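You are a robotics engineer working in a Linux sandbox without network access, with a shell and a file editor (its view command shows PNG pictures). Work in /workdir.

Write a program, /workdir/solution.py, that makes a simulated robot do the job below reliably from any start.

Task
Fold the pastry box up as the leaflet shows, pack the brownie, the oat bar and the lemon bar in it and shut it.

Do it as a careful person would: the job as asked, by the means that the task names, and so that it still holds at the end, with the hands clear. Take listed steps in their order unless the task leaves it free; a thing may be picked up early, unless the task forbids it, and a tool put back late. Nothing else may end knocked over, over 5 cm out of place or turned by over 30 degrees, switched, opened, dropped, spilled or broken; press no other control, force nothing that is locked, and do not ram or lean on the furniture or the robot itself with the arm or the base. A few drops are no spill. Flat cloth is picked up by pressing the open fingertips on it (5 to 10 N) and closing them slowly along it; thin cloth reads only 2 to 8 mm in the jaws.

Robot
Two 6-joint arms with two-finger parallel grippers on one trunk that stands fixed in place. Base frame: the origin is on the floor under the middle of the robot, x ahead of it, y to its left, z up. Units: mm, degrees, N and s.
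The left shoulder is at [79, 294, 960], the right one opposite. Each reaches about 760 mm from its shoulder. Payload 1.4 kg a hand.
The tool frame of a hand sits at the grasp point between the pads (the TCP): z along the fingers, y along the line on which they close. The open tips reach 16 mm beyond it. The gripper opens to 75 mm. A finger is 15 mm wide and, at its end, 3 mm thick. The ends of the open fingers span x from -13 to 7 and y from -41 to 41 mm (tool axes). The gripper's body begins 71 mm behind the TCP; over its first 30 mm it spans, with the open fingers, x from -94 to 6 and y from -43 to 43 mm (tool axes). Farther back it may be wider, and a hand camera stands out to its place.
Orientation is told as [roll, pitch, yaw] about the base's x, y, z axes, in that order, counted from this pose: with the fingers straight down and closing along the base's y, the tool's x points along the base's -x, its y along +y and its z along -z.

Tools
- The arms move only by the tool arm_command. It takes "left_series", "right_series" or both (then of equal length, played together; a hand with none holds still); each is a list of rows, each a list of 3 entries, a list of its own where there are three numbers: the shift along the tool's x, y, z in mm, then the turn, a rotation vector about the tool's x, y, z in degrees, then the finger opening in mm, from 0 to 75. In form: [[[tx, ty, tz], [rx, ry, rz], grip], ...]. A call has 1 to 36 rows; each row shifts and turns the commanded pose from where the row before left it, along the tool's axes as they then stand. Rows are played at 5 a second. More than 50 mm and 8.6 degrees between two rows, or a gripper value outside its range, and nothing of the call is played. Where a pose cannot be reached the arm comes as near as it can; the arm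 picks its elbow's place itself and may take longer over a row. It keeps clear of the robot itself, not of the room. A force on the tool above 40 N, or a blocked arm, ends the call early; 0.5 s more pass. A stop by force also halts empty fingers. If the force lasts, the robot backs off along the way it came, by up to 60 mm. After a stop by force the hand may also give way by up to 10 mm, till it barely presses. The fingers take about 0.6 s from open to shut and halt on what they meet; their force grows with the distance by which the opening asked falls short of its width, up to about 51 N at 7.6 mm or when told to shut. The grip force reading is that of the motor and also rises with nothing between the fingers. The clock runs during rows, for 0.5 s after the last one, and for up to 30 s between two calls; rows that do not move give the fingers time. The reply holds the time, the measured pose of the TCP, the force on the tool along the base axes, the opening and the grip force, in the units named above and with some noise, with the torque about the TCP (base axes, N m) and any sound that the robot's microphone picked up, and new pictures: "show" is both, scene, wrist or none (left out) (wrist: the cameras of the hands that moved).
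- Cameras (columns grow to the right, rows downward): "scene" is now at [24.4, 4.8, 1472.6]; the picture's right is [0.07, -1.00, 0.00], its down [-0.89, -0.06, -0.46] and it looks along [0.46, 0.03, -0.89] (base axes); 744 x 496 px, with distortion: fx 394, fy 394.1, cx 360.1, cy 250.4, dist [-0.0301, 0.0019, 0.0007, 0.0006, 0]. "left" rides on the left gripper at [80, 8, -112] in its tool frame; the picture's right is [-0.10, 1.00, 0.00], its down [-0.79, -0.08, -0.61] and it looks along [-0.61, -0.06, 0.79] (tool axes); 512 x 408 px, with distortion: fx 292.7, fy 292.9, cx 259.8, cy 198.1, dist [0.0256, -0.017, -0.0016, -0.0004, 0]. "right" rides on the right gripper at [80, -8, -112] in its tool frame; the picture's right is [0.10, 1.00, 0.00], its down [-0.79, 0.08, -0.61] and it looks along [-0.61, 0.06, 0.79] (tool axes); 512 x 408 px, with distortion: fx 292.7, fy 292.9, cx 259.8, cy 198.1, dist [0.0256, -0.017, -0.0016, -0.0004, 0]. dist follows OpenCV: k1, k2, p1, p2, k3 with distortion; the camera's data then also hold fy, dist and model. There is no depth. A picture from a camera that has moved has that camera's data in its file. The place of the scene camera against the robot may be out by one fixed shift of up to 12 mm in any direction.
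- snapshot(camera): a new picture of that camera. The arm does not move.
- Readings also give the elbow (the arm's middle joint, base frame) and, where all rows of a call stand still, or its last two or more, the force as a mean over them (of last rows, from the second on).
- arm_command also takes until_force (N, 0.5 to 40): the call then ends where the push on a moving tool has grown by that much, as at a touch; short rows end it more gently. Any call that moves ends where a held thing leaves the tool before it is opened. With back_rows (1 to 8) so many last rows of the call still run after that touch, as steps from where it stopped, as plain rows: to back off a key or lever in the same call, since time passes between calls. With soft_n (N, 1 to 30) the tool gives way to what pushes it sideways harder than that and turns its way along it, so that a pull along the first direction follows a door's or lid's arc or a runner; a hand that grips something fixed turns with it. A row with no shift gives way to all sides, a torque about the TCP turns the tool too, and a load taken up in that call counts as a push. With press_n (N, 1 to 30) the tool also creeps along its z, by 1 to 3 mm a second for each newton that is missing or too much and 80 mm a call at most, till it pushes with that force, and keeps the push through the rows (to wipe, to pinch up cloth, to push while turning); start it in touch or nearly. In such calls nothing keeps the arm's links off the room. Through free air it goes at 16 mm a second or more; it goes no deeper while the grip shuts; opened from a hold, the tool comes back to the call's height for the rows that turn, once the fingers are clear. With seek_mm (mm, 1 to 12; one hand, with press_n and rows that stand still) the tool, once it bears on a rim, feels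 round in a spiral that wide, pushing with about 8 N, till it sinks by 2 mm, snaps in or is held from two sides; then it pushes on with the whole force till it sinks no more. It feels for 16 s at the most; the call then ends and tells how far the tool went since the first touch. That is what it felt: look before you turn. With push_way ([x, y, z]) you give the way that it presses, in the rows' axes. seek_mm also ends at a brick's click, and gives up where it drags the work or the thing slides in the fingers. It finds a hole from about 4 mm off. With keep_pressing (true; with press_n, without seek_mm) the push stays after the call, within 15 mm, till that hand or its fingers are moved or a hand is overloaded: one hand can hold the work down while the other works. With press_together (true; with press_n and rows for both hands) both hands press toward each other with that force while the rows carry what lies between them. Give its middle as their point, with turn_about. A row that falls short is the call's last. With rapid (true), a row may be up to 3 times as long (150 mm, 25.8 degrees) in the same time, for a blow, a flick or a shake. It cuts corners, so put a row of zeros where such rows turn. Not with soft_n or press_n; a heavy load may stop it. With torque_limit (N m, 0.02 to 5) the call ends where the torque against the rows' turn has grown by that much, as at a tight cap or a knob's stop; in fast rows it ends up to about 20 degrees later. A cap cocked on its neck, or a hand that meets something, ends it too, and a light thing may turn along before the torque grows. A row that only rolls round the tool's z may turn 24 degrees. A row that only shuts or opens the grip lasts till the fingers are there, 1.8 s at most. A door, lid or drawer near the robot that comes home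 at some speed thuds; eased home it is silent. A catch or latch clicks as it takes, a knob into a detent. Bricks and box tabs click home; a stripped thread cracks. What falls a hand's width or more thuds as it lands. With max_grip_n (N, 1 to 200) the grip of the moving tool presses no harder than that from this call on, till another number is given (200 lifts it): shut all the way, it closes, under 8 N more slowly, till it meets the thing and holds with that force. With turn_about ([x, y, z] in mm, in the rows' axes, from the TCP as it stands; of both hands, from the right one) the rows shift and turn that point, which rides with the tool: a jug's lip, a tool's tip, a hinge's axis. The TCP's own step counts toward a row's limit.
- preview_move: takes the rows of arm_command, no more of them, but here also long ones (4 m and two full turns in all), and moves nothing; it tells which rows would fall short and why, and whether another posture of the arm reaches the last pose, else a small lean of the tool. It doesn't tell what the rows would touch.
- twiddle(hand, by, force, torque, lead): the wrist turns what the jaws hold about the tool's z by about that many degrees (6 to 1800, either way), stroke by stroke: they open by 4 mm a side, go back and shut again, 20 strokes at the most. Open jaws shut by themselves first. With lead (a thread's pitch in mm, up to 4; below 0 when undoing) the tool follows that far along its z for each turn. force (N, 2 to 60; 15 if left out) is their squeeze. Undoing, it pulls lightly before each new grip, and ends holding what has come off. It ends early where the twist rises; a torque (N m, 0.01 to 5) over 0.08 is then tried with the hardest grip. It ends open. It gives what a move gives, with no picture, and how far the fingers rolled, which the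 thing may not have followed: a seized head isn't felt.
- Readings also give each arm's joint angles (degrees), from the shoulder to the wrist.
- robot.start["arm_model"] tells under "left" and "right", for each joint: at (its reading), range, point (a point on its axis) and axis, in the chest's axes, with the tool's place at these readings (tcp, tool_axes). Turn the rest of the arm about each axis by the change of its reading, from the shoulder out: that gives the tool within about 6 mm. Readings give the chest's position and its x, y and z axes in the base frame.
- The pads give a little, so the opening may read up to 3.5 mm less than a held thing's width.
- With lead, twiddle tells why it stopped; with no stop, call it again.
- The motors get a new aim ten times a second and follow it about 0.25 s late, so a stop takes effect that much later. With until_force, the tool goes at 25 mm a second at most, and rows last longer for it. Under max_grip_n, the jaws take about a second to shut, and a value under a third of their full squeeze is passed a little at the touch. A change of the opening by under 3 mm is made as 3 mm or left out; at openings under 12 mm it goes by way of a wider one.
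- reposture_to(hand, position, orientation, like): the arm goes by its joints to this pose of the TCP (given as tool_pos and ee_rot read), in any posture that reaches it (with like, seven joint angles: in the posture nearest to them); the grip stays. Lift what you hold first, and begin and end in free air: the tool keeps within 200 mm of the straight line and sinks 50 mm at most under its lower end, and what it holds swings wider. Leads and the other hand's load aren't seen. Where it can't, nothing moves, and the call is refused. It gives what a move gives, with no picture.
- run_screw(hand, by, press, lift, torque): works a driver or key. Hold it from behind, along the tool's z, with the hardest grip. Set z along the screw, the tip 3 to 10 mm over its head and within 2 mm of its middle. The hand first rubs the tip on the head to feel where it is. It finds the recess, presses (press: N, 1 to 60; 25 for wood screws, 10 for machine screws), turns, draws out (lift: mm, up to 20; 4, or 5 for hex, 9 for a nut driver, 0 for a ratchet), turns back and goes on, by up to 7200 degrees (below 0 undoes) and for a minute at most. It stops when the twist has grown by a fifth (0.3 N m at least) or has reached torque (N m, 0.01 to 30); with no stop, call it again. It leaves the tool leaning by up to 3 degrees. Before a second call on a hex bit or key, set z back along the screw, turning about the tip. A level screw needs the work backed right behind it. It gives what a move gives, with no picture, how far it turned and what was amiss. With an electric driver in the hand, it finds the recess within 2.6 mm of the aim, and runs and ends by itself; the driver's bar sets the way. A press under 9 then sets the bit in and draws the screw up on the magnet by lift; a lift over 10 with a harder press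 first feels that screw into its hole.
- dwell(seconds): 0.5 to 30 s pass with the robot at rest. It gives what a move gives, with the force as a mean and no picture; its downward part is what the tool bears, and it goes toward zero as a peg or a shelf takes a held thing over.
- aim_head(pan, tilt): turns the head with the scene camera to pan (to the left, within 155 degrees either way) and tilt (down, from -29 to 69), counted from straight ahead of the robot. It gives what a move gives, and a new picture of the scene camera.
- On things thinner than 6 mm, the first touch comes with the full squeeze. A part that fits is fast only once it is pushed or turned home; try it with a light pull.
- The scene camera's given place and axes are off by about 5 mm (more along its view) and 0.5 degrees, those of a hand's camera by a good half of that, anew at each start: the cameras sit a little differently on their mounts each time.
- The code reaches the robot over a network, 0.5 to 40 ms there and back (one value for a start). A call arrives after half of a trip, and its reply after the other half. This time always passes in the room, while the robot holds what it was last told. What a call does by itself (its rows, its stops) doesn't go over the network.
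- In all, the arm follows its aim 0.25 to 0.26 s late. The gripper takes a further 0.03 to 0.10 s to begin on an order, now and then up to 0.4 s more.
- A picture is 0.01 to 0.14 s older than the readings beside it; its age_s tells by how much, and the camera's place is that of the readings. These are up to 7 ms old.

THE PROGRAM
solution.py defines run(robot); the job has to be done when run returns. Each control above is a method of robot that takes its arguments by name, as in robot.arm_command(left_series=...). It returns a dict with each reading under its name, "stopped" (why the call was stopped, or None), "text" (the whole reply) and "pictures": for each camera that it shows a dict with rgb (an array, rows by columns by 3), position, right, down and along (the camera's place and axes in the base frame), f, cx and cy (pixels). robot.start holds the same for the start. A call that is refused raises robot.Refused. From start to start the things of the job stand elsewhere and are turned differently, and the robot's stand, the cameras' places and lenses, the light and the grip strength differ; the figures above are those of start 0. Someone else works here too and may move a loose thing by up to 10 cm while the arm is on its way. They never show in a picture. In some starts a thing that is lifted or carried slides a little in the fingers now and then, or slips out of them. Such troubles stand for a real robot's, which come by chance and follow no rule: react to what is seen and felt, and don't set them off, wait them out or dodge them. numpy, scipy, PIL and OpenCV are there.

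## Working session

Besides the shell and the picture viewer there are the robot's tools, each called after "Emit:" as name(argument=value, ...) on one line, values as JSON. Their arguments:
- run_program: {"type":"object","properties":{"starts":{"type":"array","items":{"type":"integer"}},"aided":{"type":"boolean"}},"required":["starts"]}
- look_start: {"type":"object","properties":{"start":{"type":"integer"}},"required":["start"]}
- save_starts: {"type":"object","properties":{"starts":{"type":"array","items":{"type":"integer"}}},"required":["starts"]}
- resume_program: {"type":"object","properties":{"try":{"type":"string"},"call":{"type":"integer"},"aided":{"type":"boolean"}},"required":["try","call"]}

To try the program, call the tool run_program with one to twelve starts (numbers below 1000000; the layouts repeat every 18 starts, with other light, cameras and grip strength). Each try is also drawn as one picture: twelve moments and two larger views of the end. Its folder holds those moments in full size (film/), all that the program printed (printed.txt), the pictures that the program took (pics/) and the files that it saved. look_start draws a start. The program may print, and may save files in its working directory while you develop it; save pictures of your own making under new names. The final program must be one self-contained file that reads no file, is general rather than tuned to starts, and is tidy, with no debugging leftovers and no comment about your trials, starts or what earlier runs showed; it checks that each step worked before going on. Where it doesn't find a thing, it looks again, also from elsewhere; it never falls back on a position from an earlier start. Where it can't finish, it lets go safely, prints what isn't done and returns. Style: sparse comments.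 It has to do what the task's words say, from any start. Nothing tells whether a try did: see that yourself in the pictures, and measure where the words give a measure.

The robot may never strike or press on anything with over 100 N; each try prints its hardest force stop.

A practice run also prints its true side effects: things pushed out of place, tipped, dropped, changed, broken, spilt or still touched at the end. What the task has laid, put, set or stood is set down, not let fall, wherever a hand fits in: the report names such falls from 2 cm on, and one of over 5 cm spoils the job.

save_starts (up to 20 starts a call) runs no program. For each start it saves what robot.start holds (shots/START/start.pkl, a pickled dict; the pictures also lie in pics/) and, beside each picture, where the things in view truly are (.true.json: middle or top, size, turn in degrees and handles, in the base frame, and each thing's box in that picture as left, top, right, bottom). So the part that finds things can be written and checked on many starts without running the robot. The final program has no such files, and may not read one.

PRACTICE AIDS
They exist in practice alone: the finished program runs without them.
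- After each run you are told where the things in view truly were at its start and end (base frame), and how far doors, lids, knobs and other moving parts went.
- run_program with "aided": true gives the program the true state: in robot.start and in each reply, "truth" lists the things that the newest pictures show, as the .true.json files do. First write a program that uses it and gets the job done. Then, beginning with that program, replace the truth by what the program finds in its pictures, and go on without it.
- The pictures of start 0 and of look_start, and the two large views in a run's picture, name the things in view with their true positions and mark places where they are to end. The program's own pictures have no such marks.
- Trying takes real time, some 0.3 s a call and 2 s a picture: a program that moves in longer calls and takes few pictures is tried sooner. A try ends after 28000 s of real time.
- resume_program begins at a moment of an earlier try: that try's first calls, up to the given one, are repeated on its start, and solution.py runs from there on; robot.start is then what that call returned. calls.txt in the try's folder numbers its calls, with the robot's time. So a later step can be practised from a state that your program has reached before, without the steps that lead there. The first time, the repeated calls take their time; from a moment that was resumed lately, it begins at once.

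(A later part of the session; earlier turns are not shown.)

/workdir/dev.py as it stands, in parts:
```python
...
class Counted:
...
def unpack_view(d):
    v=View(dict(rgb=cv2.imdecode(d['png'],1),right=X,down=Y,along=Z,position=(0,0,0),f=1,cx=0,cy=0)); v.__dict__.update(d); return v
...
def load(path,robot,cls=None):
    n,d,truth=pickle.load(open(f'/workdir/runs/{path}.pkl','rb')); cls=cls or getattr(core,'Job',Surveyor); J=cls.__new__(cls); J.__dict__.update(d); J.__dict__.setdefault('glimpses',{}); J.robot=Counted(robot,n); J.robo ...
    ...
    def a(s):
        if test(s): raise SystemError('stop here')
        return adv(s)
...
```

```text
truly, at the start (base frame, mm): pastry box middle [392.0, 137.0, 741.0], turned 23.0 degrees; brownie middle [585.0, 1.0, 752.0], turned 2.0 degrees; pastry box inside top [392.0, 138.0, 743.0], turned 23.0 degrees; oat bar middle [650.0, 108.0, 751.0], turned 114.0 degrees; lemon bar middle [565.0, -116.0, 750.0], turned 11.0 degrees; pastry box back wall middle [344.0, 251.0, 741.0], turned to -0.0 degrees (shut 90.0, open 0.0); pastry box left front ear middle [330.0, -23.0, 741.0], turned to -0.0 degrees (shut 90.0, open 0.0); pastry box left back ear middle [235.0, 203.0, 741.0], turned to 0.0 degrees (shut 90.0, open 0.0); pastry box left side middle [282.0, 90.0, 741.0], turned to 0.0 degrees (shut 90.0, open 0.0); pastry box right back ear middle [455.0, 296.0, 741.0], turned to 0.0 degrees (shut 90.0, open 0.0); pastry box inner wall middle [464.0, -35.0, 741.0], turned to -0.0 degrees (shut 90.0, open 0.0); pastry box right side middle [502.0, 183.0, 741.0], turned to 0.0 degrees (shut 90.0, open 0.0); pastry box wall top middle [452.0, -7.0, 741.0], turned to -0.0 degrees (shut 90.0, open 0.0); pastry box lid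 middle [298.0, 361.0, 741.0], turned to 0.0 degrees (shut 90.0, open 0.0); pastry box front wall middle [440.0, 22.0, 741.0], turned to -0.0 degrees (shut 90.0, open 0.0); pastry box left lid wing middle [196.0, 322.0, 741.0], turned to 0.0 degrees (shut 90.0, open 0.0)
truly, at the end (base frame, mm): pastry box inside top [461.0, 93.0, 743.0], turned 33.0 degrees; pastry box left front ear middle [461.0, -21.0, 769.0], turned to 89.6 degrees (shut 90.0, open 0.0); pastry box wall top middle [513.0, 13.0, 797.0], turned to 89.0 degrees (shut 90.0, open 0.0); pastry box lid middle [459.0, 97.0, 793.0], turned to 94.2 degrees (shut 90.0, open 0.0); pastry box front wall middle [515.0, 10.0, 769.0], turned to 89.5 degrees (shut 90.0, open 0.0); pastry box inner wall middle [511.0, 16.0, 770.0], turned to 90.2 degrees (shut 90.0, open 0.0); pastry box lid flap middle [509.0, 20.0, 767.0], turned to 85.6 degrees (shut 90.0, open 0.0); pastry box right lid wing middle [532.0, 141.0, 771.0], turned to 92.8 degrees (shut 90.0, open 0.0); pastry box left side middle [385.0, 41.0, 769.0], turned to 89.6 degrees (shut 90.0, open 0.0); pastry box right side middle [539.0, 141.0, 769.0], turned to 89.6 degrees (shut 90.0, open 0.0); pastry box back wall middle [409.0, 173.0, 769.0], turned to 87.8 degrees (shut 90.0, open 0.0); takeaway cup middle [824.0, 209.0, 796.0], turned -45.0 degrees; box leaflet middle [547.0, 488.0, 873.0], turned -45.0 degrees
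truly, parts that move: pastry box back wall turns from 90 (shut) to 0 (open) degrees: -0 at the start, -2.8 to 90.4 on the way, 87.8 at the end; pastry box left front ear turns from 90 (shut) to 0 (open) degrees: -0 at the start, -29.7 to 152.1 on the way, 89.6 at the end; pastry box left back ear turns from 90 (shut) to 0 (open) degrees: 0 at the start, -30.2 to 149.8 on the way, 89.5 at the end; pastry box left side turns from 90 (shut) to 0 (open) degrees: 0 at the start, 0 to 148.6 on the way, 89.6 at the end; pastry box right back ear turns from 90 (shut) to 0 (open) degrees: 0 at the start, -33 to 147.2 on the way, 87.2 at the end; pastry box inner wall turns from 90 (shut) to 0 (open) degrees: -0 at the start, -0 to 133.5 on the way, 90.2 at the end; pastry box right side turns from 90 (shut) to 0 (open) degrees: 0 at the start, 0 to 149.3 on the way, 89.6 at the end; pastry box wall top turns from 90 (shut) to 0 (open) degrees: -0 at the start, -2.7 to 90.5 on the way, 89 at the end

start 401: the program ran to its end; ended at 2323 s after 974 calls; force stops 1, the hardest at 40 N; side effects: none; picture: runs/115_start401/film.png
truly, at the start (base frame, mm): pastry box middle [338.0, 203.0, 741.0], turned 52.0 degrees; brownie middle [517.0, -143.0, 752.0], turned 51.0 degrees; pastry box inside top [337.0, 204.0, 743.0], turned 52.0 degrees; oat bar middle [440.0, -74.0, 751.0], turned -170.0 degrees; lemon bar middle [626.0, 72.0, 750.0], turned 83.0 degrees; pastry box back wall middle [239.0, 279.0, 741.0], turned to -0.0 degrees (shut 90.0, open 0.0); pastry box right side middle [411.0, 297.0, 741.0], turned to 0.0 degrees (shut 90.0, open 0.0); pastry box left side middle [265.0, 108.0, 741.0], turned to 0.0 degrees (shut 90.0, open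 0.0); pastry box right back ear middle [313.0, 372.0, 741.0], turned to 0.0 degrees (shut 90.0, open 0.0); pastry box front wall middle [436.0, 127.0, 741.0], turned to -0.0 degrees (shut 90.0, open 0.0); pastry box left back ear middle [168.0, 183.0, 741.0], turned to 0.0 degrees (shut 90.0, open 0.0); pastry box wall top middle [461.0, 108.0, 741.0], turned to -0.0 degrees (shut 90.0, open 0.0); pastry box right front ear middle [508.0, 222.0, 741.0], turned to -0.0 degrees (shut 90.0, open 0.0); pastry box left front ear middle [362.0, 34.0, 741.0], turned to -0.0 degrees (shut 90.0, open 0.0); pastry box inner wall middle [485.0, 90.0, 741.0], turned to -0.0 degrees (shut 90.0, open 0.0); box leaflet middle [546.0, 409.0, 873.0], turned -49.0 degrees
truly, at the end (base frame, mm): pastry box middle [352.0, 2.0, 741.0], turned 5.0 degrees; pastry box wall top middle [360.0, -91.0, 797.0], turned to 90.5 degrees (shut 90.0, open 0.0); pastry box front wall middle [360.0, -94.0, 769.0], turned to 89.5 degrees (shut 90.0, open 0.0); pastry box inner wall middle [359.0, -87.0, 769.0], turned to 88.8 degrees (shut 90.0, open 0.0); pastry box lid flap middle [359.0, -83.0, 767.0], turned to 86.7 degrees (shut 90.0, open 0.0); pastry box lid middle [351.0, 8.0, 793.0], turned to 93.2 degrees (shut 90.0, open 0.0); pastry box right lid wing middle [439.0, 13.0, 771.0], turned to 88.3 degrees (shut 90.0, open 0.0); pastry box right side middle [443.0, 10.0, 769.0], turned to 89.5 degrees (shut 90.0, open 0.0); pastry box back wall middle [343.0, 99.0, 769.0], turned to 88.8 degrees (shut 90.0, open 0.0); box leaflet middle [546.0, 409.0, 873.0], turned -49.0 degrees
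truly, parts that move: pastry box back wall turns from 90 (shut) to 0 (open) degrees: -0 at the start, -2.8 to 90.4 on the way, 88.8 at the end; pastry box right side turns from 90 (shut) to 0 (open) degrees: 0 at the start, 0 to 150.1 on the way, 89.5 at the end; pastry box left side turns from 90 (shut) to 0 (open) degrees: 0 at the start, 0 to 149.6 on the way, 89.5 at the end; pastry box right back ear turns from 90 (shut) to 0 (open) degrees: 0 at the start, -36.5 to 146.7 on the way, 89.5 at the end; pastry box front wall turns from 90 (shut) to 0 (open) degrees: -0 at the start, -0.1 to 90.6 on the way, 89.5 at the end; pastry box left back ear turns from 90 (shut) to 0 (open) degrees: 0 at the start, -34.3 to 150.6 on the way, 89.5 at the end; pastry box wall top turns from 90 (shut) to 0 (open) degrees: -0 at the start, -2.6 to 91.8 on the way, 90.5 at the end; pastry box right front ear turns from 90 (shut) to 0 (open) degrees: -0 at the start, -36 to 152 on the way, 89.6 at the end

start 404: the program ran to its end; ended at 1916 s after 803 calls; force stops 0; side effects: none; picture: runs/115_start404/film.png
truly, at the start (base frame, mm): pastry box middle [299.0, 165.0, 741.0], turned 45.0 degrees; brownie middle [525.0, -198.0, 752.0], turned 178.0 degrees; pastry box inside top [298.0, 166.0, 743.0], turned 45.0 degrees; oat bar middle [502.0, -64.0, 751.0], turned -79.0 degrees; lemon bar middle [559.0, 121.0, 750.0], turned -53.0 degrees; pastry box right side middle [383.0, 250.0, 741.0], turned to 0.0 degrees (shut 90.0, open 0.0); pastry box front wall middle [388.0, 77.0, 741.0], turned to -0.0 degrees (shut 90.0, open 0.0); pastry box right front ear middle [470.0, 163.0, 741.0], turned to -0.0 degrees (shut 90.0, open 0.0); pastry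 box back wall middle [211.0, 252.0, 741.0], turned to -0.0 degrees (shut 90.0, open 0.0); pastry box right back ear middle [296.0, 336.0, 741.0], turned to 0.0 degrees (shut 90.0, open 0.0); pastry box left front ear middle [303.0, -6.0, 741.0], turned to -0.0 degrees (shut 90.0, open 0.0); pastry box wall top middle [410.0, 56.0, 741.0], turned to -0.0 degrees (shut 90.0, open 0.0); pastry box left side middle [216.0, 80.0, 741.0], turned to 0.0 degrees (shut 90.0, open 0.0); pastry box inner wall middle [431.0, 34.0, 741.0], turned to -0.0 degrees (shut 90.0, open 0.0); box leaflet middle [489.0, 423.0, 873.0], turned -42.0 degrees; pastry box lid middle [126.0, 336.0, 741.0], turned to 0.0 degrees (shut 90.0, open 0.0)
truly, at the end (base frame, mm): brownie middle [361.0, -56.0, 755.0], turned -80.0 degrees; pastry box left front ear middle [357.0, -127.0, 769.0], turned to 89.6 degrees (shut 90.0, open 0.0); pastry box wall top middle [418.0, -116.0, 797.0], turned to 88.6 degrees (shut 90.0, open 0.0); pastry box front wall middle [419.0, -119.0, 769.0], turned to 89.5 degrees (shut 90.0, open 0.0); pastry box lid flap middle [417.0, -107.0, 772.0], turned to 87.2 degrees (shut 90.0, open 0.0); pastry box inner wall middle [417.0, -112.0, 770.0], turned to 90.6 degrees (shut 90.0, open 0.0); pastry box left lid wing middle [315.0, -36.0, 774.0], turned to 91.6 degrees (shut 90.0, open 0.0); pastry box left side middle [311.0, -40.0, 769.0], turned to 89.5 degrees (shut 90.0, open 0.0); pastry box lid middle [400.0, -17.0, 796.0], turned to 92.6 degrees (shut 90.0, open 0.0); pastry box back wall middle [383.0, 72.0, 769.0], turned to 87.7 degrees (shut 90.0, open 0.0); pastry box right side middle [491.0, -7.0, 769.0], turned to 89.5 degrees (shut 90.0, open 0.0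); box leaflet middle [489.0, 423.0, 873.0], turned -42.0 degrees; lid middle [719.0, 174.0, 856.0], turned -45.0 degrees; takeaway cup middle [718.0, 173.0, 796.0], turned -45.0 degrees
truly, parts that move: pastry box right side turns from 90 (shut) to 0 (open) degrees: 0 at the start, 0 to 149 on the way, 89.5 at the end; pastry box front wall turns from 90 (shut) to 0 (open) degrees: -0 at the start, -0.1 to 90.5 on the way, 89.5 at the end; pastry box right front ear turns from 90 (shut) to 0 (open) degrees: -0 at the start, -31.1 to 151.8 on the way, 89.6 at the end; pastry box back wall turns from 90 (shut) to 0 (open) degrees: -0 at the start, -2.4 to 90.4 on the way, 87.7 at the end; pastry box right back ear turns from 90 (shut) to 0 (open) degrees: 0 at the start, -31.6 to 147 on the way, 87 at the end; pastry box left front ear turns from 90 (shut) to 0 (open) degrees: -0 at the start, -30.3 to 151.5 on the way, 89.6 at the end; pastry box wall top turns from 90 (shut) to 0 (open) degrees: -0 at the start, -2.5 to 90.2 on the way, 88.6 at the end; pastry box left side turns from 90 (shut) to 0 (open) degrees: 0 at the start, 0 to 148.8 on the way, 89.5 at the end

start 410: the program ran to its end; ended at 2466 s after 983 calls; force stops 0; side effects: none; picture: runs/115_start410/film.png
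truly, at the start (base frame, mm): pastry box middle [349.0, 164.0, 741.0], turned 70.0 degrees; brownie middle [423.0, -98.0, 752.0], turned 83.0 degrees; pastry box inside top [348.0, 164.0, 743.0], turned 70.0 degrees; oat bar middle [675.0, -110.0, 751.0], turned -7.0 degrees; lemon bar middle [617.0, 37.0, 750.0], turned 8.0 degrees; pastry box right side middle [390.0, 275.0, 741.0], turned to 0.0 degrees (shut 90.0, open 0.0); pastry box back wall middle [233.0, 207.0, 741.0], turned to -0.0 degrees (shut 90.0, open 0.0); pastry box right back ear middle [275.0, 318.0, 741.0], turned to 0.0 degrees (shut 90.0, open 0.0); pastry box front wall middle [466.0, 121.0, 741.0], turned to -0.0 degrees (shut 90.0, open 0.0); pastry box left side middle [308.0, 52.0, 741.0], turned to 0.0 degrees (shut 90.0, open 0.0); pastry box right front ear middle [505.0, 233.0, 741.0], turned to -0.0 degrees (shut 90.0, open 0.0); pastry box left back ear middle [193.0, 94.0, 741.0], turned to 0.0 degrees (shut 90.0, open 0.0); pastry box wall top middle [495.0, 110.0, 741.0], turned to -0.0 degrees (shut 90.0, open 0.0); box leaflet middle [505.0, 408.0, 873.0], turned -37.0 degrees; pastry box inner wall middle [523.0, 99.0, 741.0], turned to -0.0 degrees (shut 90.0, open 0.0); pastry box left front ear middle [423.0, 10.0, 741.0], turned to -0.0 degrees (shut 90.0, open 0.0)
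truly, at the end (base frame, mm): pastry box middle [374.0, -37.0, 741.0], turned 19.0 degrees; pastry box inside top [374.0, -35.0, 743.0], turned 19.0 degrees; pastry box wall top middle [404.0, -126.0, 797.0], turned to 89.5 degrees (shut 90.0, open 0.0); pastry box left front ear middle [345.0, -145.0, 769.0], turned to 89.6 degrees (shut 90.0, open 0.0); pastry box lid middle [372.0, -30.0, 795.0], turned to 93.4 degrees (shut 90.0, open 0.0); pastry box front wall middle [405.0, -129.0, 769.0], turned to 89.5 degrees (shut 90.0, open 0.0); pastry box inner wall middle [403.0, -122.0, 769.0], turned to 89.8 degrees (shut 90.0, open 0.0); pastry box lid flap middle [401.0, -118.0, 770.0], turned to 86.5 degrees (shut 90.0, open 0.0); pastry box right lid wing middle [456.0, -5.0, 773.0], turned to 88.1 degrees (shut 90.0, open 0.0); pastry box right side middle [461.0, -8.0, 769.0], turned to 89.5 degrees (shut 90.0, open 0.0); pastry box back wall middle [343.0, 56.0, 769.0], turned to 87.8 degrees (shut 90.0, open 0.0); pastry box left lid wing middle [291.0, -61.0, 773.0], turned to 92.6 degrees (shut 90.0, open 0.0); pastry box left side middle [287.0, -66.0, 769.0], turned to 89.5 degrees (shut 90.0, open 0.0); takeaway cup middle [788.0, 173.0, 796.0], turned -45.0 degrees
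truly, parts that move: pastry box right side turns from 90 (shut) to 0 (open) degrees: 0 at the start, 0 to 148.4 on the way, 89.5 at the end; pastry box back wall turns from 90 (shut) to 0 (open) degrees: -0 at the start, -2.7 to 90.4 on the way, 87.8 at the end; pastry box right back ear turns from 90 (shut) to 0 (open) degrees: 0 at the start, -29 to 151.2 on the way, 89.5 at the end; pastry box front wall turns from 90 (shut) to 0 (open) degrees: -0 at the start, -1 to 90.5 on the way, 89.5 at the end; pastry box left side turns from 90 (shut) to 0 (open) degrees: 0 at the start, 0 to 148.7 on the way, 89.5 at the end; pastry box right front ear turns from 90 (shut) to 0 (open) degrees: -0 at the start, -28.5 to 151.9 on the way, 89.6 at the end; pastry box left back ear turns from 90 (shut) to 0 (open) degrees: 0 at the start, -30.6 to 145.7 on the way, 86.2 at the end; pastry box wall top turns from 90 (shut) to 0 (open) degrees: -0 at the start, -3.1 to 90.9 on the way, 89.5 at the end

start 413: the program ran to its end; ended at 1953 s after 808 calls; force stops 0; side effects: none; picture: runs/115_start413/film.png
truly, at the start (base frame, mm): pastry box middle [335.0, 117.0, 741.0], turned 45.0 degrees; brownie middle [464.0, -205.0, 752.0], turned 97.0 degrees; pastry box inside top [334.0, 118.0, 743.0], turned 45.0 degrees; oat bar middle [552.0, -159.0, 751.0], turned 122.0 degrees; lemon bar middle [673.0, -78.0, 750.0], turned -169.0 degrees; pastry box left side middle [250.0, 33.0, 741.0], turned to 0.0 degrees (shut 90.0, open 0.0); pastry box left back ear middle [164.0, 120.0, 741.0], turned to 0.0 degrees (shut 90.0, open 0.0); pastry box back wall middle [247.0, 205.0, 741.0], turned to -0.0 degrees (shut 90.0, open 0.0); pastry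 box left front ear middle [336.0, -54.0, 741.0], turned to -0.0 degrees (shut 90.0, open 0.0); pastry box front wall middle [422.0, 28.0, 741.0], turned to -0.0 degrees (shut 90.0, open 0.0); pastry box wall top middle [444.0, 6.0, 741.0], turned to -0.0 degrees (shut 90.0, open 0.0); pastry box right side middle [420.0, 200.0, 741.0], turned to 0.0 degrees (shut 90.0, open 0.0); pastry box inner wall middle [465.0, -15.0, 741.0], turned to -0.0 degrees (shut 90.0, open 0.0); pastry box right back ear middle [333.0, 287.0, 741.0], turned to 0.0 degrees (shut 90.0, open 0.0); pastry box lid middle [164.0, 290.0, 741.0], turned to 0.0 degrees (shut 90.0, open 0.0); pastry box right front ear middle [506.0, 113.0, 741.0], turned to -0.0 degrees (shut 90.0, open 0.0)
truly, at the end (base frame, mm): brownie middle [342.0, -110.0, 755.0], turned 14.0 degrees; pastry box left front ear middle [346.0, -180.0, 769.0], turned to 89.6 degrees (shut 90.0, open 0.0); pastry box lid middle [383.0, -67.0, 797.0], turned to 91.9 degrees (shut 90.0, open 0.0); pastry box wall top middle [407.0, -165.0, 797.0], turned to 89.0 degrees (shut 90.0, open 0.0); pastry box front wall middle [408.0, -168.0, 769.0], turned to 89.5 degrees (shut 90.0, open 0.0); pastry box lid flap middle [405.0, -157.0, 775.0], turned to 87.8 degrees (shut 90.0, open 0.0); pastry box inner wall middle [406.0, -162.0, 770.0], turned to 90.2 degrees (shut 90.0, open 0.0); pastry box left lid wing middle [300.0, -91.0, 775.0], turned to 92.5 degrees (shut 90.0, open 0.0); pastry box left side middle [296.0, -96.0, 769.0], turned to 89.5 degrees (shut 90.0, open 0.0); pastry box right lid wing middle [469.0, -51.0, 775.0], turned to 88.1 degrees (shut 90.0, open 0.0); pastry box right side middle [474.0, -53.0,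 769.0], turned to 89.5 degrees (shut 90.0, open 0.0); pastry box back wall middle [362.0, 21.0, 769.0], turned to 87.7 degrees (shut 90.0, open 0.0); lid middle [754.0, 139.0, 856.0], turned -45.0 degrees
truly, parts that move: pastry box left side turns from 90 (shut) to 0 (open) degrees: 0 at the start, 0 to 148.5 on the way, 89.5 at the end; pastry box left back ear turns from 90 (shut) to 0 (open) degrees: 0 at the start, -29.4 to 151 on the way, 89.5 at the end; pastry box back wall turns from 90 (shut) to 0 (open) degrees: -0 at the start, -2.8 to 90.4 on the way, 87.7 at the end; pastry box left front ear turns from 90 (shut) to 0 (open) degrees: -0 at the start, -28.9 to 151.9 on the way, 89.6 at the end; pastry box front wall turns from 90 (shut) to 0 (open) degrees: -0 at the start, -0.1 to 90.6 on the way, 89.5 at the end; pastry box wall top turns from 90 (shut) to 0 (open) degrees: -0 at the start, -2.4 to 90.7 on the way, 89 at the end; pastry box right side turns from 90 (shut) to 0 (open) degrees: 0 at the start, 0 to 149.4 on the way, 89.5 at the end; pastry box inner wall turns from 90 (shut) to 0 (open) degrees: -0 at the start, -0.1 to 135.3 on the way, 90.2 at the end

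start 407: the program ran to its end; ended at 2499 s after 1038 calls; force stops 1, the hardest at 77 N; side effects: none; picture: runs/115_start407/film.png
truly, at the start (base frame, mm): pastry box middle [326.0, 161.0, 741.0], turned 47.0 degrees; brownie middle [556.0, -71.0, 752.0], turned -90.0 degrees; pastry box inside top [325.0, 162.0, 743.0], turned 47.0 degrees; oat bar middle [645.0, -12.0, 751.0], turned -67.0 degrees; lemon bar middle [715.0, 154.0, 750.0], turned 72.0 degrees; pastry box left front ear middle [335.0, -10.0, 741.0], turned to -0.0 degrees (shut 90.0, open 0.0); pastry box left side middle [245.0, 73.0, 741.0], turned to 0.0 degrees (shut 90.0, open 0.0); pastry box back wall middle [235.0, 245.0, 741.0], turned to -0.0 degrees (shut 90.0, open 0.0); pastry box right side middle [407.0, 248.0, 741.0], turned to 0.0 degrees (shut 90.0, open 0.0); pastry box front wall middle [417.0, 76.0, 741.0], turned to -0.0 degrees (shut 90.0, open 0.0); pastry box inner wall middle [462.0, 35.0, 741.0], turned to -0.0 degrees (shut 90.0, open 0.0); pastry box wall top middle [440.0, 55.0, 741.0], turned to -0.0 degrees (shut 90.0, open 0.0); pastry box right back ear middle [317.0, 331.0, 741.0], turned to 0.0 degrees (shut 90.0, open 0.0); pastry box right front ear middle [497.0, 165.0, 741.0], turned to -0.0 degrees (shut 90.0, open 0.0); pastry box lid middle [147.0, 326.0, 741.0], turned to 0.0 degrees (shut 90.0, open 0.0); pastry box right lid wing middle [219.0, 408.0, 741.0], turned to 0.0 degrees (shut 90.0, open 0.0)
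truly, at the end (base frame, mm): pastry box wall top middle [476.0, -12.0, 797.0], turned to 89.5 degrees (shut 90.0, open 0.0); pastry box lid middle [420.0, 69.0, 793.0], turned to 91.8 degrees (shut 90.0, open 0.0); pastry box left front ear middle [424.0, -47.0, 769.0], turned to 89.6 degrees (shut 90.0, open 0.0); pastry box front wall middle [477.0, -15.0, 769.0], turned to 89.5 degrees (shut 90.0, open 0.0); pastry box inner wall middle [473.0, -9.0, 769.0], turned to 89.8 degrees (shut 90.0, open 0.0); pastry box lid flap middle [472.0, -6.0, 767.0], turned to 88.5 degrees (shut 90.0, open 0.0); pastry box right lid wing middle [494.0, 116.0, 771.0], turned to 88.3 degrees (shut 90.0, open 0.0); pastry box right side middle [499.0, 117.0, 769.0], turned to 89.5 degrees (shut 90.0, open 0.0); pastry box left lid wing middle [350.0, 18.0, 771.0], turned to 90.9 degrees (shut 90.0, open 0.0); pastry box left side middle [347.0, 14.0, 769.0], turned to 89.5 degrees (shut 90.0, open 0.0); pastry box back wall middle [369.0, 145.0, 769.0], turned to 90.3 degrees (shut 90.0, open 0.0); box leaflet middle [542.0, 446.0, 873.0], turned -40.0 degrees
truly, parts that move: pastry box left front ear turns from 90 (shut) to 0 (open) degrees: -0 at the start, -31.5 to 151.9 on the way, 89.6 at the end; pastry box left side turns from 90 (shut) to 0 (open) degrees: 0 at the start, 0 to 149.1 on the way, 89.5 at the end; pastry box back wall turns from 90 (shut) to 0 (open) degrees: -0 at the start, -4.7 to 90.4 on the way, 90.3 at the end; pastry box right side turns from 90 (shut) to 0 (open) degrees: 0 at the start, 0 to 149.1 on the way, 89.5 at the end; pastry box front wall turns from 90 (shut) to 0 (open) degrees: -0 at the start, -0.1 to 90.5 on the way, 89.5 at the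 end; pastry box inner wall turns from 90 (shut) to 0 (open) degrees: -0 at the start, -0 to 132.4 on the way, 89.8 at the end; pastry box wall top turns from 90 (shut) to 0 (open) degrees: -0 at the start, -2.5 to 90.8 on the way, 89.5 at the end; pastry box right back ear turns from 90 (shut) to 0 (open) degrees: 0 at the start, -32.4 to 146.6 on the way, 89.8 at the end
```

```bash
cd /workdir; for d in runs/115_*; do echo "== $d"; grep -E "TROUBLE|GAVE|ALL DONE|CRASH|stopped|REFUSED" $d/full.txt | cut -c1-150; done
```

```text
== runs/115_start397
  [108] stopped row 19 (left hand): the held thing left the tool; 
  [112] stopped row 19 (left hand): the held thing left the tool; 
  [336] stopped row 19 (left hand): the held thing left the tool; 
  [577] stopped row 22 (right hand): the held thing left the tool; 
ALL DONE
== runs/115_start398
  [119] stopped row 16 (left hand): the held thing left the tool; 
  [207] stopped row 20 (left hand): the held thing left the tool; 
  [208] stopped stopped (left hand): the held thing left the tool; 
  [211] stopped row 19 (left hand): the held thing left the tool; 
  [281] stopped row 20 (left hand): the held thing left the tool; 
  [285] stopped row 19 (left hand): the held thing left the tool; 
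[960] TROUBLE the lid did not stay
ALL DONE
== runs/115_start399
  [112] stopped row 19 (left hand): the held thing left the tool; 
[197] TROUBLE the brownie has been moved
[211] TROUBLE the brownie has been moved
[227] TROUBLE the brownie has been moved
[241] TROUBLE the brownie has been moved
[255] TROUBLE the brownie has been moved
[269] TROUBLE the brownie has been moved
[286] TROUBLE the brownie has been moved
  [383] stopped row 19 (left hand): the held thing left the tool; 
  [386] stopped row 7 (left hand): the held thing left the tool; 
[627] TROUBLE could not move the box into reach
ALL DONE
== runs/115_start401
  [197] stopped row 20 (left hand): the held thing left the tool; 
  [201] stopped row 19 (left hand): the held thing left the tool; 
  [273] stopped row 19 (left hand): the held thing left the tool; 
  [278] stopped row 1 (left hand): the held thing left the tool; 
  [676] stopped row 1 (left hand): the force on the tool passed its limit at 40 N (the readings are from after the stop); 
[677] TROUBLE stopped in row 1 (left hand): the force on the tool passed its limit at 40 N (the readings are from after the stop); the commanded pose 
ALL DONE
== runs/115_start404
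  [108] stopped row 19 (left hand): the held thing left the tool; 
  [112] stopped row 19 (left hand): the held thing left the tool; 
  [257] stopped row 19 (left hand): the held thing left the tool; 
  [261] stopped row 19 (left hand): the held thing left the tool; 
  [264] stopped row 5 (left hand): the held thing left the tool; 
  [547] stopped row 3 (right hand): the held thing left the tool; 
ALL DONE
== runs/115_start405
  [249] stopped row 4 (left hand): the held thing left the tool; 
  [266] stopped row 19 (left hand): the held thing left the tool; 
  [574] stopped row 20 (right hand): the held thing left the tool; 
  [603] stopped row 22 (right hand): the held thing left the tool; 
ALL DONE
== runs/115_start407
  [132] stopped row 19 (left hand): the held thing left the tool; 
  [133] stopped stopped (left hand): the held thing left the tool; 
  [136] stopped row 19 (left hand): the held thing left the tool; 
  [274] stopped row 19 (left hand): the held thing left the tool; 
  [278] stopped row 19 (left hand): the held thing left the tool; 
[662] TROUBLE could not move the box into reach
  [692] stopped row 6 (left hand): the force on the tool passed its limit at 77 N (the readings are from after the stop); 
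[694] TROUBLE stopped in row 6 (left hand): the force on the tool passed its limit at 77 N (the readings are from after the stop); the commanded pose 
  [775] stopped row 3 (right hand): the held thing left the tool; 
ALL DONE
== runs/115_start409
  [136] stopped row 20 (left hand): the held thing left the tool; 
  [140] stopped row 19 (left hand): the held thing left the tool; 
  [226] stopped row 18 (left hand): the held thing left the tool; 
  [227] stopped stopped (left hand): the held thing left the tool; 
  [230] stopped row 19 (left hand): the held thing left the tool; 
[666] TROUBLE missed the front wall
[681] TROUBLE missed the front wall
[694] TROUBLE missed the front wall
[705] TROUBLE missed the front wall
[715] TROUBLE missed the front wall
[726] TROUBLE missed the front wall
[736] TROUBLE missed the front wall
[747] TROUBLE missed the front wall
[757] TROUBLE missed the front wall
GAVE UP enough
== runs/115_start410
  [107] stopped row 21 (left hand): the held thing left the tool; 
  [111] stopped row 19 (left hand): the held thing left the tool; 
  [225] stopped row 19 (left hand): the held thing left the tool; 
[291] TROUBLE the box has been moved
ALL DONE
== runs/115_start411
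  [106] stopped row 19 (right hand): the held thing left the tool; 
  [230] stopped row 19 (left hand): the held thing left the tool; 
  [234] stopped row 19 (left hand): the held thing left the tool; 
  [447] stopped row 2 (right hand): the held thing left the tool; 
ALL DONE
== runs/115_start412
  [122] stopped row 19 (left hand): the held thing left the tool; 
  [126] stopped row 19 (left hand): the held thing left the tool; 
  [285] stopped row 19 (left hand): the held thing left the tool; 
  [288] stopped row 5 (left hand): the held thing left the tool; 
  [306] stopped row 21 (left hand): the held thing left the tool; 
[307] TROUBLE stopped in row 21 (left hand): the held thing left the tool; the commanded pose is now the measured one
[545] TROUBLE the box has been moved
  [638] stopped row 10 (right hand): the held thing left the tool; 
ALL DONE
== runs/115_start413
  [107] stopped row 19 (left hand): the held thing left the tool; 
  [111] stopped row 19 (left hand): the held thing left the tool; 
  [276] stopped row 19 (left hand): the held thing left the tool; 
  [280] stopped row 19 (left hand): the held thing left the tool; 
  [515] stopped row 9 (right hand): the held thing left the tool; 
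ALL DONE
```

View /workdir/runs/115_start409/film.png

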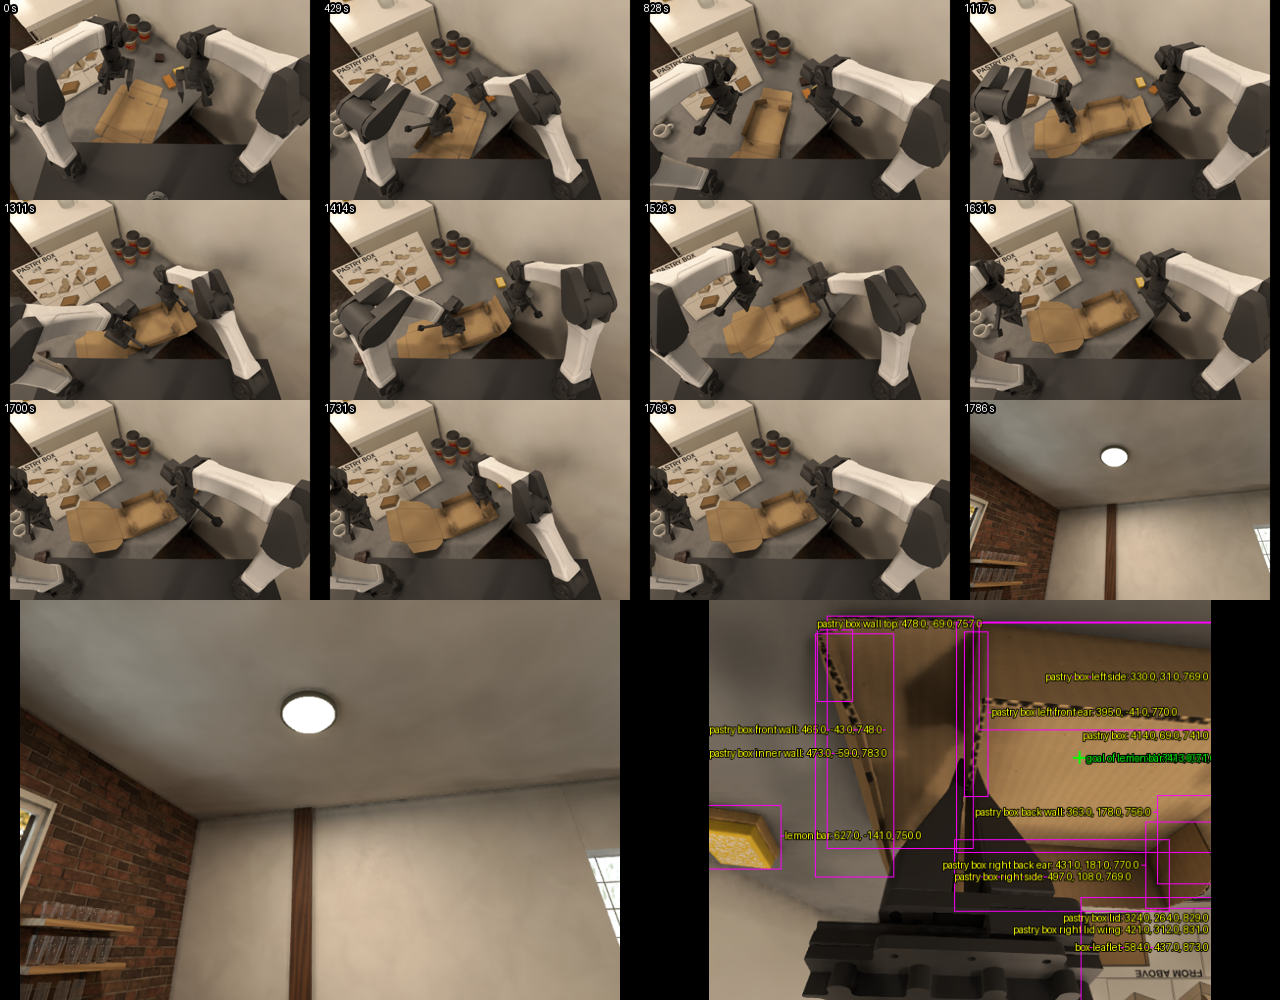

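```bash
cd /workdir && awk -F'[][]' '$2>=520 && $2<=684 || /off:/' runs/115_start409/full.txt | grep -v CHECK | tail -48 | cut -c1-220
```

```text
[549] observe (331.9 20.0 0 y21.4) 272/327 far side 90>88 (88) near side 87>87 (89) err [-10.1  -1.   -0.6]
[549] Ear near back ear left [ -1.   0. 152.  14.] 14.9
[553] follow 0.0 0.0 233 233
[558] clamped 2.2
[560] turned 2.2
[570] observe (331.6 19.6 0 y21.5) 422/488 near back ear 89>89 (89) near side 87>87 (89) err [-10.4  -1.4  -0.5]
[570] Lift front wall right [-20.   1.   0.] 20.0
[577] squeezed 4.8
[581] follow 0.6 0.1 105 110
[583] clamped 2.2
[585] turned 2.2
[593] observe (334.9 15.7 0 y21.6) 327/389 front 41>47 (49) err [-10.1  -1.3  -0.4]
[593] Lock inner wall right [45.  1. 22.] 25.0
[599] follow 0.1 0.0 167 164
[605] pressed (12, 26) 24.1 
[608] pressed (20, 6) 8.9 
[609] pressed (28, 19) 18.9 
[610] pressed (20, 6) 9.2 
  [611] heard click, click
[611] pressed (29, 14) 14.1 click, click
[612] pressed (0, 24) 24.1 click, click
[618] observe (336.7 19.1 0 y19.7) 375/475 err [-10.3  -0.9  -0.3]
[618] Seat front wall left [  0. -90.   0.] 25.0
[624] seated 7.2 26.8
[629] observe (337.0 18.7 0 y19.7) 406/493 err [-10.   -2.3  -0.3]
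[629] place 6 6 9.3 1 (450.4 0.9 0 y27.3)
[629] drag right 25 25 (450.4 0.9 0 y27.3)
[634] wall 8.9
[640] observe (432.9 8.7 0 y27.2) 402/402 err [-10.1  -2.3  -0.8]
[640] Raise back wall left [ 40.  -1. -12.] 24.9
[645] wall 8.9
[661] observe (433.4 10.4 0 y26.3) 486/585 back 37>41 (38) lid 8>6 (9) err [-10.6  -1.6  -0.7]
[661] Wing near wing left [ 24.   0. 160.] 25.0
[666] wall 13.3
[666] TROUBLE missed the front wall
[675] observe (425.6 18.0 0 y26.3) 275/457 back 41>43 (31) lid 6>-9 (6) near wing 0>0 (0) flap 0>6 (1) err [-10.4  -2.   -0.7]
  off: {'front': '90/52', 'top': '90/45', 'inner': '90/73', 'back': '43/31', 'lid': '-9/6'}
[675] Wing near wing left [ 24.   0. 160.] 14.1
[679] aim [-5.5  0. ] 18 [-0.7  0. ] 1
[681] wall 2.2
[681] TROUBLE missed the front wall
  off: {'front': '90/13', 'top': '90/40', 'inner': '90/66'}
  off: {'front': '90/13', 'top': '90/40', 'inner': '90/66'}
  off: {'front': '90/13', 'top': '90/40', 'inner': '90/66'}
  off: {'front': '90/13', 'top': '90/40', 'inner': '90/66'}
  off: {'front': '90/13', 'top': '90/40', 'inner': '90/66'}
  off: {'front': '90/13', 'top': '90/40', 'inner': '90/66'}
  off: {'front': '90/13', 'top': '90/40', 'inner': '90/66'}
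```

```bash
cd /workdir && cat src/j_tray.py | sed -n '165,306p'; cat lg.py tr.py
```

```text
        self.sketch(options, abs(skew) / 4 + (152 - top) / 4 + 6 * (top < 130) + lead / 3,
                    back_off(self.pose(flip, skew, self.folds(turned)), (30, 0, 0, 0, 0)), (34, 34, 3, 3, 3), self.folds(turned), [name, self.side])

    def folds(self, angle):
        """A loose side leans out meanwhile, so that the ear clears the base."""
        lean = self.before[self.side]
        return {**self.before, self.name: angle, self.side: np.interp(angle - self.start, (0, 20), (lean, lean if locked(self.before) else min(lean, 83)))}

    def pose(self, flip, skew, shape):
        s = outward(self.name)
        return unfold(shape)[self.name] @ by_faces(40.5 * s, 45, 90 + 90 * s, flip, skew)

    def do(self, job, side, flip, skew, top, lead):
        angles = np.linspace(self.start + lead, top, int((top - self.start) / 6) + 2)
        path = job.box @ self.pose(flip, skew, self.folds(angles))
        job.approach(side, path[0], 36)
        bend(job, side, path, self.name)
        reached = top - 15 * (job.opening(side) > 3.2)
        rest = {**self.before, self.name: max(kept(reached), self.start), self.side: np.clip(self.before[self.side] + 4, 88, 90)}
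        back = path[angles > kept(top) - 2][::-1]
        job.go(side, job.within_reach(side, join(back, line(back[-1], job.box @ self.pose(flip, skew, rest), 2, 2))))
        job.angles = {**rest, self.side: max(self.before[self.side], rest[self.side] - 3)}
        job.set_grip(side, 24)
        job.withdraw(side, 32)
        return {self.name: 2} if locked(rest) else {self.name: 2, self.side: 2}


class Lift(Step):
    """Takes the propped inner wall by its faces and raises the front wall with it."""
    name = 'front wall'

    def __init__(self, angles):
        self.helper, self.after = Finger(angles, (0, -45, 45), (50, 70, 25, 0), late=True), {**angles, 'front': 41, 'top': 0, 'inner': 32}
        options = combinations((0, 20, -20), (1, -1), (0, 14, -14, 28, -28))
        along, flip, skew = options.T[..., None]
        poses = join(back_off(squeeze_pose(hinge({}, 'inner'), along, flip, vec(60, 60)), (50, 0)),
                     back_off(self.pose(along, flip, skew, vec(0, 90, 45)), (0, 0, 35)))
        shape = {**angles, 'front': vec(0, 0, 0, 90, 45), 'top': vec(0, 0, 45, 0, 10), 'inner': vec(35, 35, 45, 0, 35)}
        self.sketch(options, abs(along) / 10 + abs(skew) / 4, poses, (60, 60, 3, 3, 40), shape, FRONT_PANELS)

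    def pose(self, along, flip, skew, angle, r=35):
        return unfold({'front': angle, 'top': (90 - angle) / 2, 'inner': (90 - angle) / 2})['inner'] @ by_faces(along, r, -90, flip, skew)

    def do(self, job, side, along, flip, skew):
        def pose(angle):
            return job.box @ self.pose(along, flip, skew, angle)

        squeeze_up(job, side, 'inner', along, flip)
        self.helper.press(job, OTHER[side])
        job.go(side, job.box @ self.pose(along, flip, skew * vec(0, 0, 0.2, 0.5, 0.8, 1), 0, vec(3, 8, 15, 22, 29, 35)), 6)
        angles = np.linspace(0, 90, 21)
        pull = 2.5 * vec(0, sind(angles), cosd(angles)) * np.minimum(angles / 20, 1)[:, None]
        bend(job, side, pose(angles), 'inner wall', pull @ job.box[:3, :3].T)
        job.go(side, pose(np.linspace(90, 45, 9)))
        job.angles = self.after
        job.set_grip(side, 40)
        job.withdraw(side, 35)
        return {'front': 8}


class Lock(Step):
    """Turns the inner wall over the ears with open jaws and presses its tabs home with the palm."""
    name, bearing = 'inner wall', vec(0, -93, 0)
    PALM = vec(-94, 0, -64)
    # The inner fingertip's distance from the base's middle and its height, then lean, opening, share of the skew and rows.
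    SWEEP = np.array([(190, 78, 0, 45, 0, 0), (100, 88, 0, 45, 0, 11), (80, 86, -12, 58, 0, 5), (66, 78, -25, 58, 0, 5),
                      (60, 66, -25, 48, 0, 5), (58, 56, -18, 43, 0, 5), (57, 49, -12.4, 42, 0, 5), (60, 38, -9, 38.5, 0.23, 7),
                      (66, 30, -3.6, 32, 0.64, 7), (72, 26, 0, 26, 1, 7)])

    def __init__(self, angles):
        self.helper = Finger(angles, (0, -45, 45), (50, 70, 25, 125))
        self.after = {**angles, **dict.fromkeys(FRONT_PANELS + SIDES, 90), 'grips': 3}
        options = combinations((45, 60, 72), (1, -1), (22, 18))
        along, flip, skew = options.T[..., None]
        shape = {**angles, 'front': vec(41, 41, 90, 90), 'top': vec(0, 0, 20, 80), 'inner': vec(32, 32, 60, 95)}
        self.sketch(options, (along - 45) / 8 + (22 - skew), self.pose(along, flip, skew, *self.SWEEP[[0, 0, 3, 9], :5].T),
                    (45, 45, 58, 26), shape, FRONT_PANELS)

    def pose(self, along, flip, skew, y, z, lean, opening, share):
        return FRONT @ jaws(vec(along * flip, y, z - 2.1 * (22 - skew) * share), lean, opening, flip, skew * share)

    def do(self, job, side, along, flip, skew):
        keys = through(self.SWEEP[:, :5], self.SWEEP[1:, 5].astype(int))
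        path = job.box @ self.pose(along, flip, skew, *keys)
        job.fly(side, path[0], 45)
        job.make_sure(side)
        job.take_aim(side)
        job.busy[side] = None
        job.go(side, path, keys[3], ramp(job.box[:3, :3] @ vec(0, 1.5, -2), 12, len(path) - 12))
        job.angles.update(front=51, top=31, inner=70)
        job.heard = ''

        def press(*keys):
            force, opening = through(keys, 8)
            width = np.maximum(opening, 9.5)
            job.go(side, job.box @ self.pose(along, flip, skew, 98.3 - width, 24, 0, width, 1), opening, -force[:, None] * Z, self.PALM)
            job.note('pressed', keys[-1], job.opening(side), job.heard)

        press((0, 26), (12, 26))
        self.helper.leave(job, OTHER[side])
        force, opening = 12, 26
        for attempt in range(7):
            try:
                press((force, opening), (20, opening / 2 + 3), (20, 6))
                force, opening = min(28 + attempt, 33), 19 if attempt % 3 == 0 else 14
                press((20, 6), (force, opening), (force, opening))
            except Stopped:
                force, opening = 5, job.opening(side)
            if job.heard.count('click') >= 2:
                job.angles = self.after
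                break
        press((force, opening), (0, opening), (0, 24 if locked(job.angles) else 45))
        job.leave_by(side, up(vec(5, 15, 30, 45, 58)) @ job.hands[side].aim)
        return {} if locked(job.angles) else {'front': 15}


class Seat(Step):
    """Presses the front wall's top home with a fingertip: its tabs creep out a little at each grip."""
    name, bearing = 'front wall', vec(0, -93, 0)

    def __init__(self, angles):
        self.after = {**angles, 'grips': 0}
        options = combinations((0, 30, -30), (90, -90, 55, -55, 125, -125), (0, 12, -12, 24, -24))
        along, yaw, lean = options.T[..., None]
        self.sketch(options, abs(along) / 15 + abs(abs(yaw) - 90) / 10 + abs(lean) / 4, back_off(self.pose(along, yaw, lean), (25, 0)),
                    (0, 0), dict(angles), FRONT_PANELS)

    def pose(self, along, yaw, lean):
        return move(along, -92, 58.5) @ turn(X, -6) @ attitude(yaw, 0, lean) @ frame(-TIP)

    def do(self, job, side, *option):
        T = job.box @ self.pose(*option)
        job.approach(side, T, 0, 25)
        job.go(side, T, force=ramp(-28 * Z, 8, 10))
        sunk, aimed = (origin(T)[2] - origin(pose)[2] for pose in (job.pose(side), job.hands[side].aim))
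        job.note('seated', sunk, aimed)
        job.go(side, T, force=ramp(-28 * Z, 5)[::-1] + 5 * Z)
        job.withdraw(side, 25)
        if sunk > 0.55 * aimed + 4:
            raise Failed('missed the top of the front wall')
        job.angles = self.after
        return {}
# lg.py run side first last : readings per call, with lag of the tips behind the command
from dev import *
C=calls(sys.argv[1]); sides=sys.argv[2].split(','); a,b=int(sys.argv[3]),int(sys.argv[4])
for i,(n,k,arg,r,cmd) in enumerate(C):
    if a<=n<=b and 'left_tool_pos' in r:
        s='%d %s'%(n,k[:5] if k!='arm_command' else 'x%d'%max(len(v) for x,v in arg.items() if 'series' in x))
        for side in sides:
            T=read_pose(r,side); c=C[min(i+1,len(C)-1)][4][side]
            s+=' | tip %s lag %s rot %s o %.1f g %.1f F %s'%(apply(T,TIP)-(0,0,740),apply(T,TIP)-apply(c,TIP),rotvec(inv(c)@T),r[side+'_opening'],r[side+'_gripper_force'],np.round(r[side+'_ft_force']))
        print(s,r.get('heard') or '')
from dev import *
import glob
R='runs/%s/'%sys.argv[1]; names=sys.argv[4].split(',')
for f in sorted(glob.glob(R+'obs_*.pkl')):
    n=int(f[-8:-4])
    if int(sys.argv[2])<=n<=int(sys.argv[3]):
        o=pickle.load(open(f,'rb')); print(n,*['%s %.1f%s'%(k,o['tangles'].get(k,np.nan),'' if k in o['fresh'] else '?') for k in names], np.r_[origin(o['box'])[:2]-origin(o['tbox'])[:2]])
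```

```bash
cd /workdir && python3 tr.py 115_start409 600 700 "front,top,inner,near front ear,far front ear"; python3 lg.py 115_start409 right 661 668; cat pz.sh; ls runs/115_start409/pics | tail -60 | grep png | head -0; grep -n "" runs/115_start409/calls.txt | sed -n '662,668p' | cut -c1-200; for s in 397 398 399 401 404 405 407 410 411 412 413; do echo $s $(grep -hE " wall [0-9]|seated" runs/115_start$s/full.txt | awk '{print $2=="wall"?$3:"S"}'); done
```

```text
618 front 89.5 top 82.8 inner 96.4 near front ear 89.6 far front ear 89.6 [-10.3  -0.9]
629 front 89.5 top 88.9 inner 90.3? near front ear 89.6 far front ear 89.6? [-10.   -2.3]
640 front 89.5 top 87.0 inner 92.2 near front ear 89.6? far front ear 89.6? [-10.1  -2.3]
661 front 89.5 top 85.0 inner 94.2 near front ear 89.6 far front ear 89.6? [-10.6  -1.6]
675 front 52.2 top 45.4 inner 72.7 near front ear 88.1 far front ear 89.6? [-10.4  -2. ]
687 front 13.0 top 39.6 inner 65.6 near front ear 85.4 far front ear 89.6? [  9.6 -41.1]
688 front 13.0 top 39.6 inner 65.6 near front ear 85.4 far front ear 89.6? [-9.8 -1.6]
700 front 13.0 top 39.6 inner 65.6 near front ear 90.1 far front ear 83.4 [-10.   -1.4]
662 x15 | tip [484.7 -55.9  71.7] lag [-2.1  2.7 -3.2] rot [-0.1  0.1  0.1] o 30.0 g 0.0 F [3. 1. 0.] 
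665 x8 | tip [483.7 -65.1  29.8] lag [-3.  -6.6 -0.1] rot [ 2.2  0.9 -0.2] o 30.0 g 0.4 F [-1.  0. -0.] 
666 x4 | tip [481.1 -52.9  38.8] lag [-5.6  5.6  8.9] rot [-1.3  0.3  0.9] o 13.3 g 54.7 F [-2. -2. 17.] 
667 x2 | tip [481.1 -52.8  38.8] lag [-5.6  5.7  8.9] rot [-1.3  0.3  0.9] o 13.3 g 54.9 F [-1. -1. 16.] 
668 x4 | tip [482.6 -54.5  28.3] lag [-4.1  4.  -1.6] rot [-0.7  0.2  0.5] o 36.6 g 0.1 F [-1. -1. -0.] 
#!/bin/bash
# pz.sh run from to
awk -v a=${2:-0} -v b=${3:-9999} '{ if (match($0,/\[[0-9]+\]/)) n=substr($0,RSTART+1,RLENGTH-2)+0; if (n>=a && n<=b) print }' runs/$1/full.txt | grep -v "calibrated\|sure by\|follow [01]\|clamped [12]\|turned [12]\|held thing left\|HELD\|lowered\|wall 9" | sed -E 's/; the commanded.*//; s/\(the readings.*//; s/ 0 y/ y/g; s/near /n/g; s/far /f/g; s/ err .*//; s/ +/ /g; s/observe/obs/; s/([0-9]{2,})\.[0-9]/\1/g' | cut -c1-${4:-150}
662:662 1585.0 s arm_command
663:663 1585.0 s snapshot
664:664 1585.3 s snapshot
665:665 1588.4 s arm_command
666:666 1589.9 s arm_command
667:667 1590.8 s arm_command
668:668 1592.4 s arm_command
397 S 8.8 8.8 8.8 S 8.8 8.8 S
398 S 8.8 8.8 8.6 S 8.8 8.8 8.8 S 8.8 8.8 8.8 S 8.8 S
399 S 8.8 8.8 8.8 S 8.8 8.8 8.8 S 8.8 S
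401 S 8.8 8.8 8.8 S 8.8 8.8 8.8 S 8.8 8.8 S
404 S 8.6 8.6 8.6 S 8.9 8.6 8.6 S 8.9 S
405 S 8.7 8.7 8.7 S 8.7 8.7 8.7 S 8.7 S
407 S 8.8 8.8 8.8 S 8.8 8.8 8.8 S 8.8 8.8 S
410 S 8.8 8.8 8.8 S 8.8 8.8 8.8 S 8.8 8.8 S
411 S 8.7 8.7 8.7 S 8.7 8.7 8.7 S
412 S 8.6 8.6 8.6 S 8.6 8.6 8.6 S
413 S 8.7 8.7 8.7 S 8.7 8.7 8.7 8.7 S 8.8 S
```

```bash
cd /workdir && for s in 397 398 399 401 404 405 407 410 411 412 413; do echo $s $(python3 tr.py 115_start$s 0 2000 top | awk '{v=$3; sub(/\?/,"",v); if (v+0>75 && $3!~/\?/ && v!=p) {printf "%s ", v; p=v}}'); done; ls runs/115_start409 | grep -E "aim_06|obs_06"; python3 - <<'E'
from dev import *
R='runs/115_start409/'
ims=[]
for f in ('aim_0644','aim_0664','aim_0679'):
    try: ims.append(unpack_view(pickle.load(open(R+f+'.pkl','rb'))['view']).rgb)
    except Exception as e: print(e)
cv2.imwrite('v/a.png',np.hstack(ims)[...,::-1])
E
```

```text
397 81.8 85.9 83.7 80.8 78.2 89.1 87.1 85.1 89.4 89.3
398 80.9 85.3 83.0 80.6 78.7 88.7 85.6 83.8 81.0 90.0 88.0 86.0 83.8 90.1 87.8 90.7 90.6 90.5
399 82.4 88.4 86.7 84.3 82.6 89.3 87.6 85.7 84.1 88.8 86.7 89.2 89.1 89.0
401 87.9 89.1 87.2 85.5 83.0 90.1 88.2 86.3 84.5 90.1 88.5 86.8 90.6 90.5
404 83.2 86.3 84.0 80.8 79.1 88.9 86.4 84.6 82.9 88.9 86.6 88.9 88.6
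405 80.3 83.5 81.4 78.7 76.9 87.1 84.5 82.8 81.2 89.1 87.2 89.4 89.2
407 82.7 87.3 84.7 82.4 80.7 89.1 87.4 85.6 83.4 89.3 87.6 85.7 89.6 89.5
410 84.6 88.9 87.1 85.2 82.7 89.4 86.5 84.8 83.2 89.5 87.8 86.0 89.6 89.5
411 79.8 84.7 82.1 79.4 77.6 86.4 84.4 82.3 80.4 87.5 87.4
412 86.4 89.3 87.7 86.0 84.0 89.4 87.9 86.2 84.5 89.4 89.3
413 81.6 88.8 87.0 84.8 82.1 89.4 87.6 85.0 83.2 81.3 89.3 87.2 89.2 89.0
aim_0602.pkl
aim_0622.pkl
aim_0632.pkl
aim_0643.pkl
aim_0664.pkl
aim_0679.pkl
aim_0692.pkl
obs_0618.pkl
obs_0629.pkl
obs_0640.pkl
obs_0661.pkl
obs_0675.pkl
obs_0687.pkl
obs_0688.pkl
[Errno 2] No such file or directory: 'runs/115_start409/aim_0644.pkl'
```

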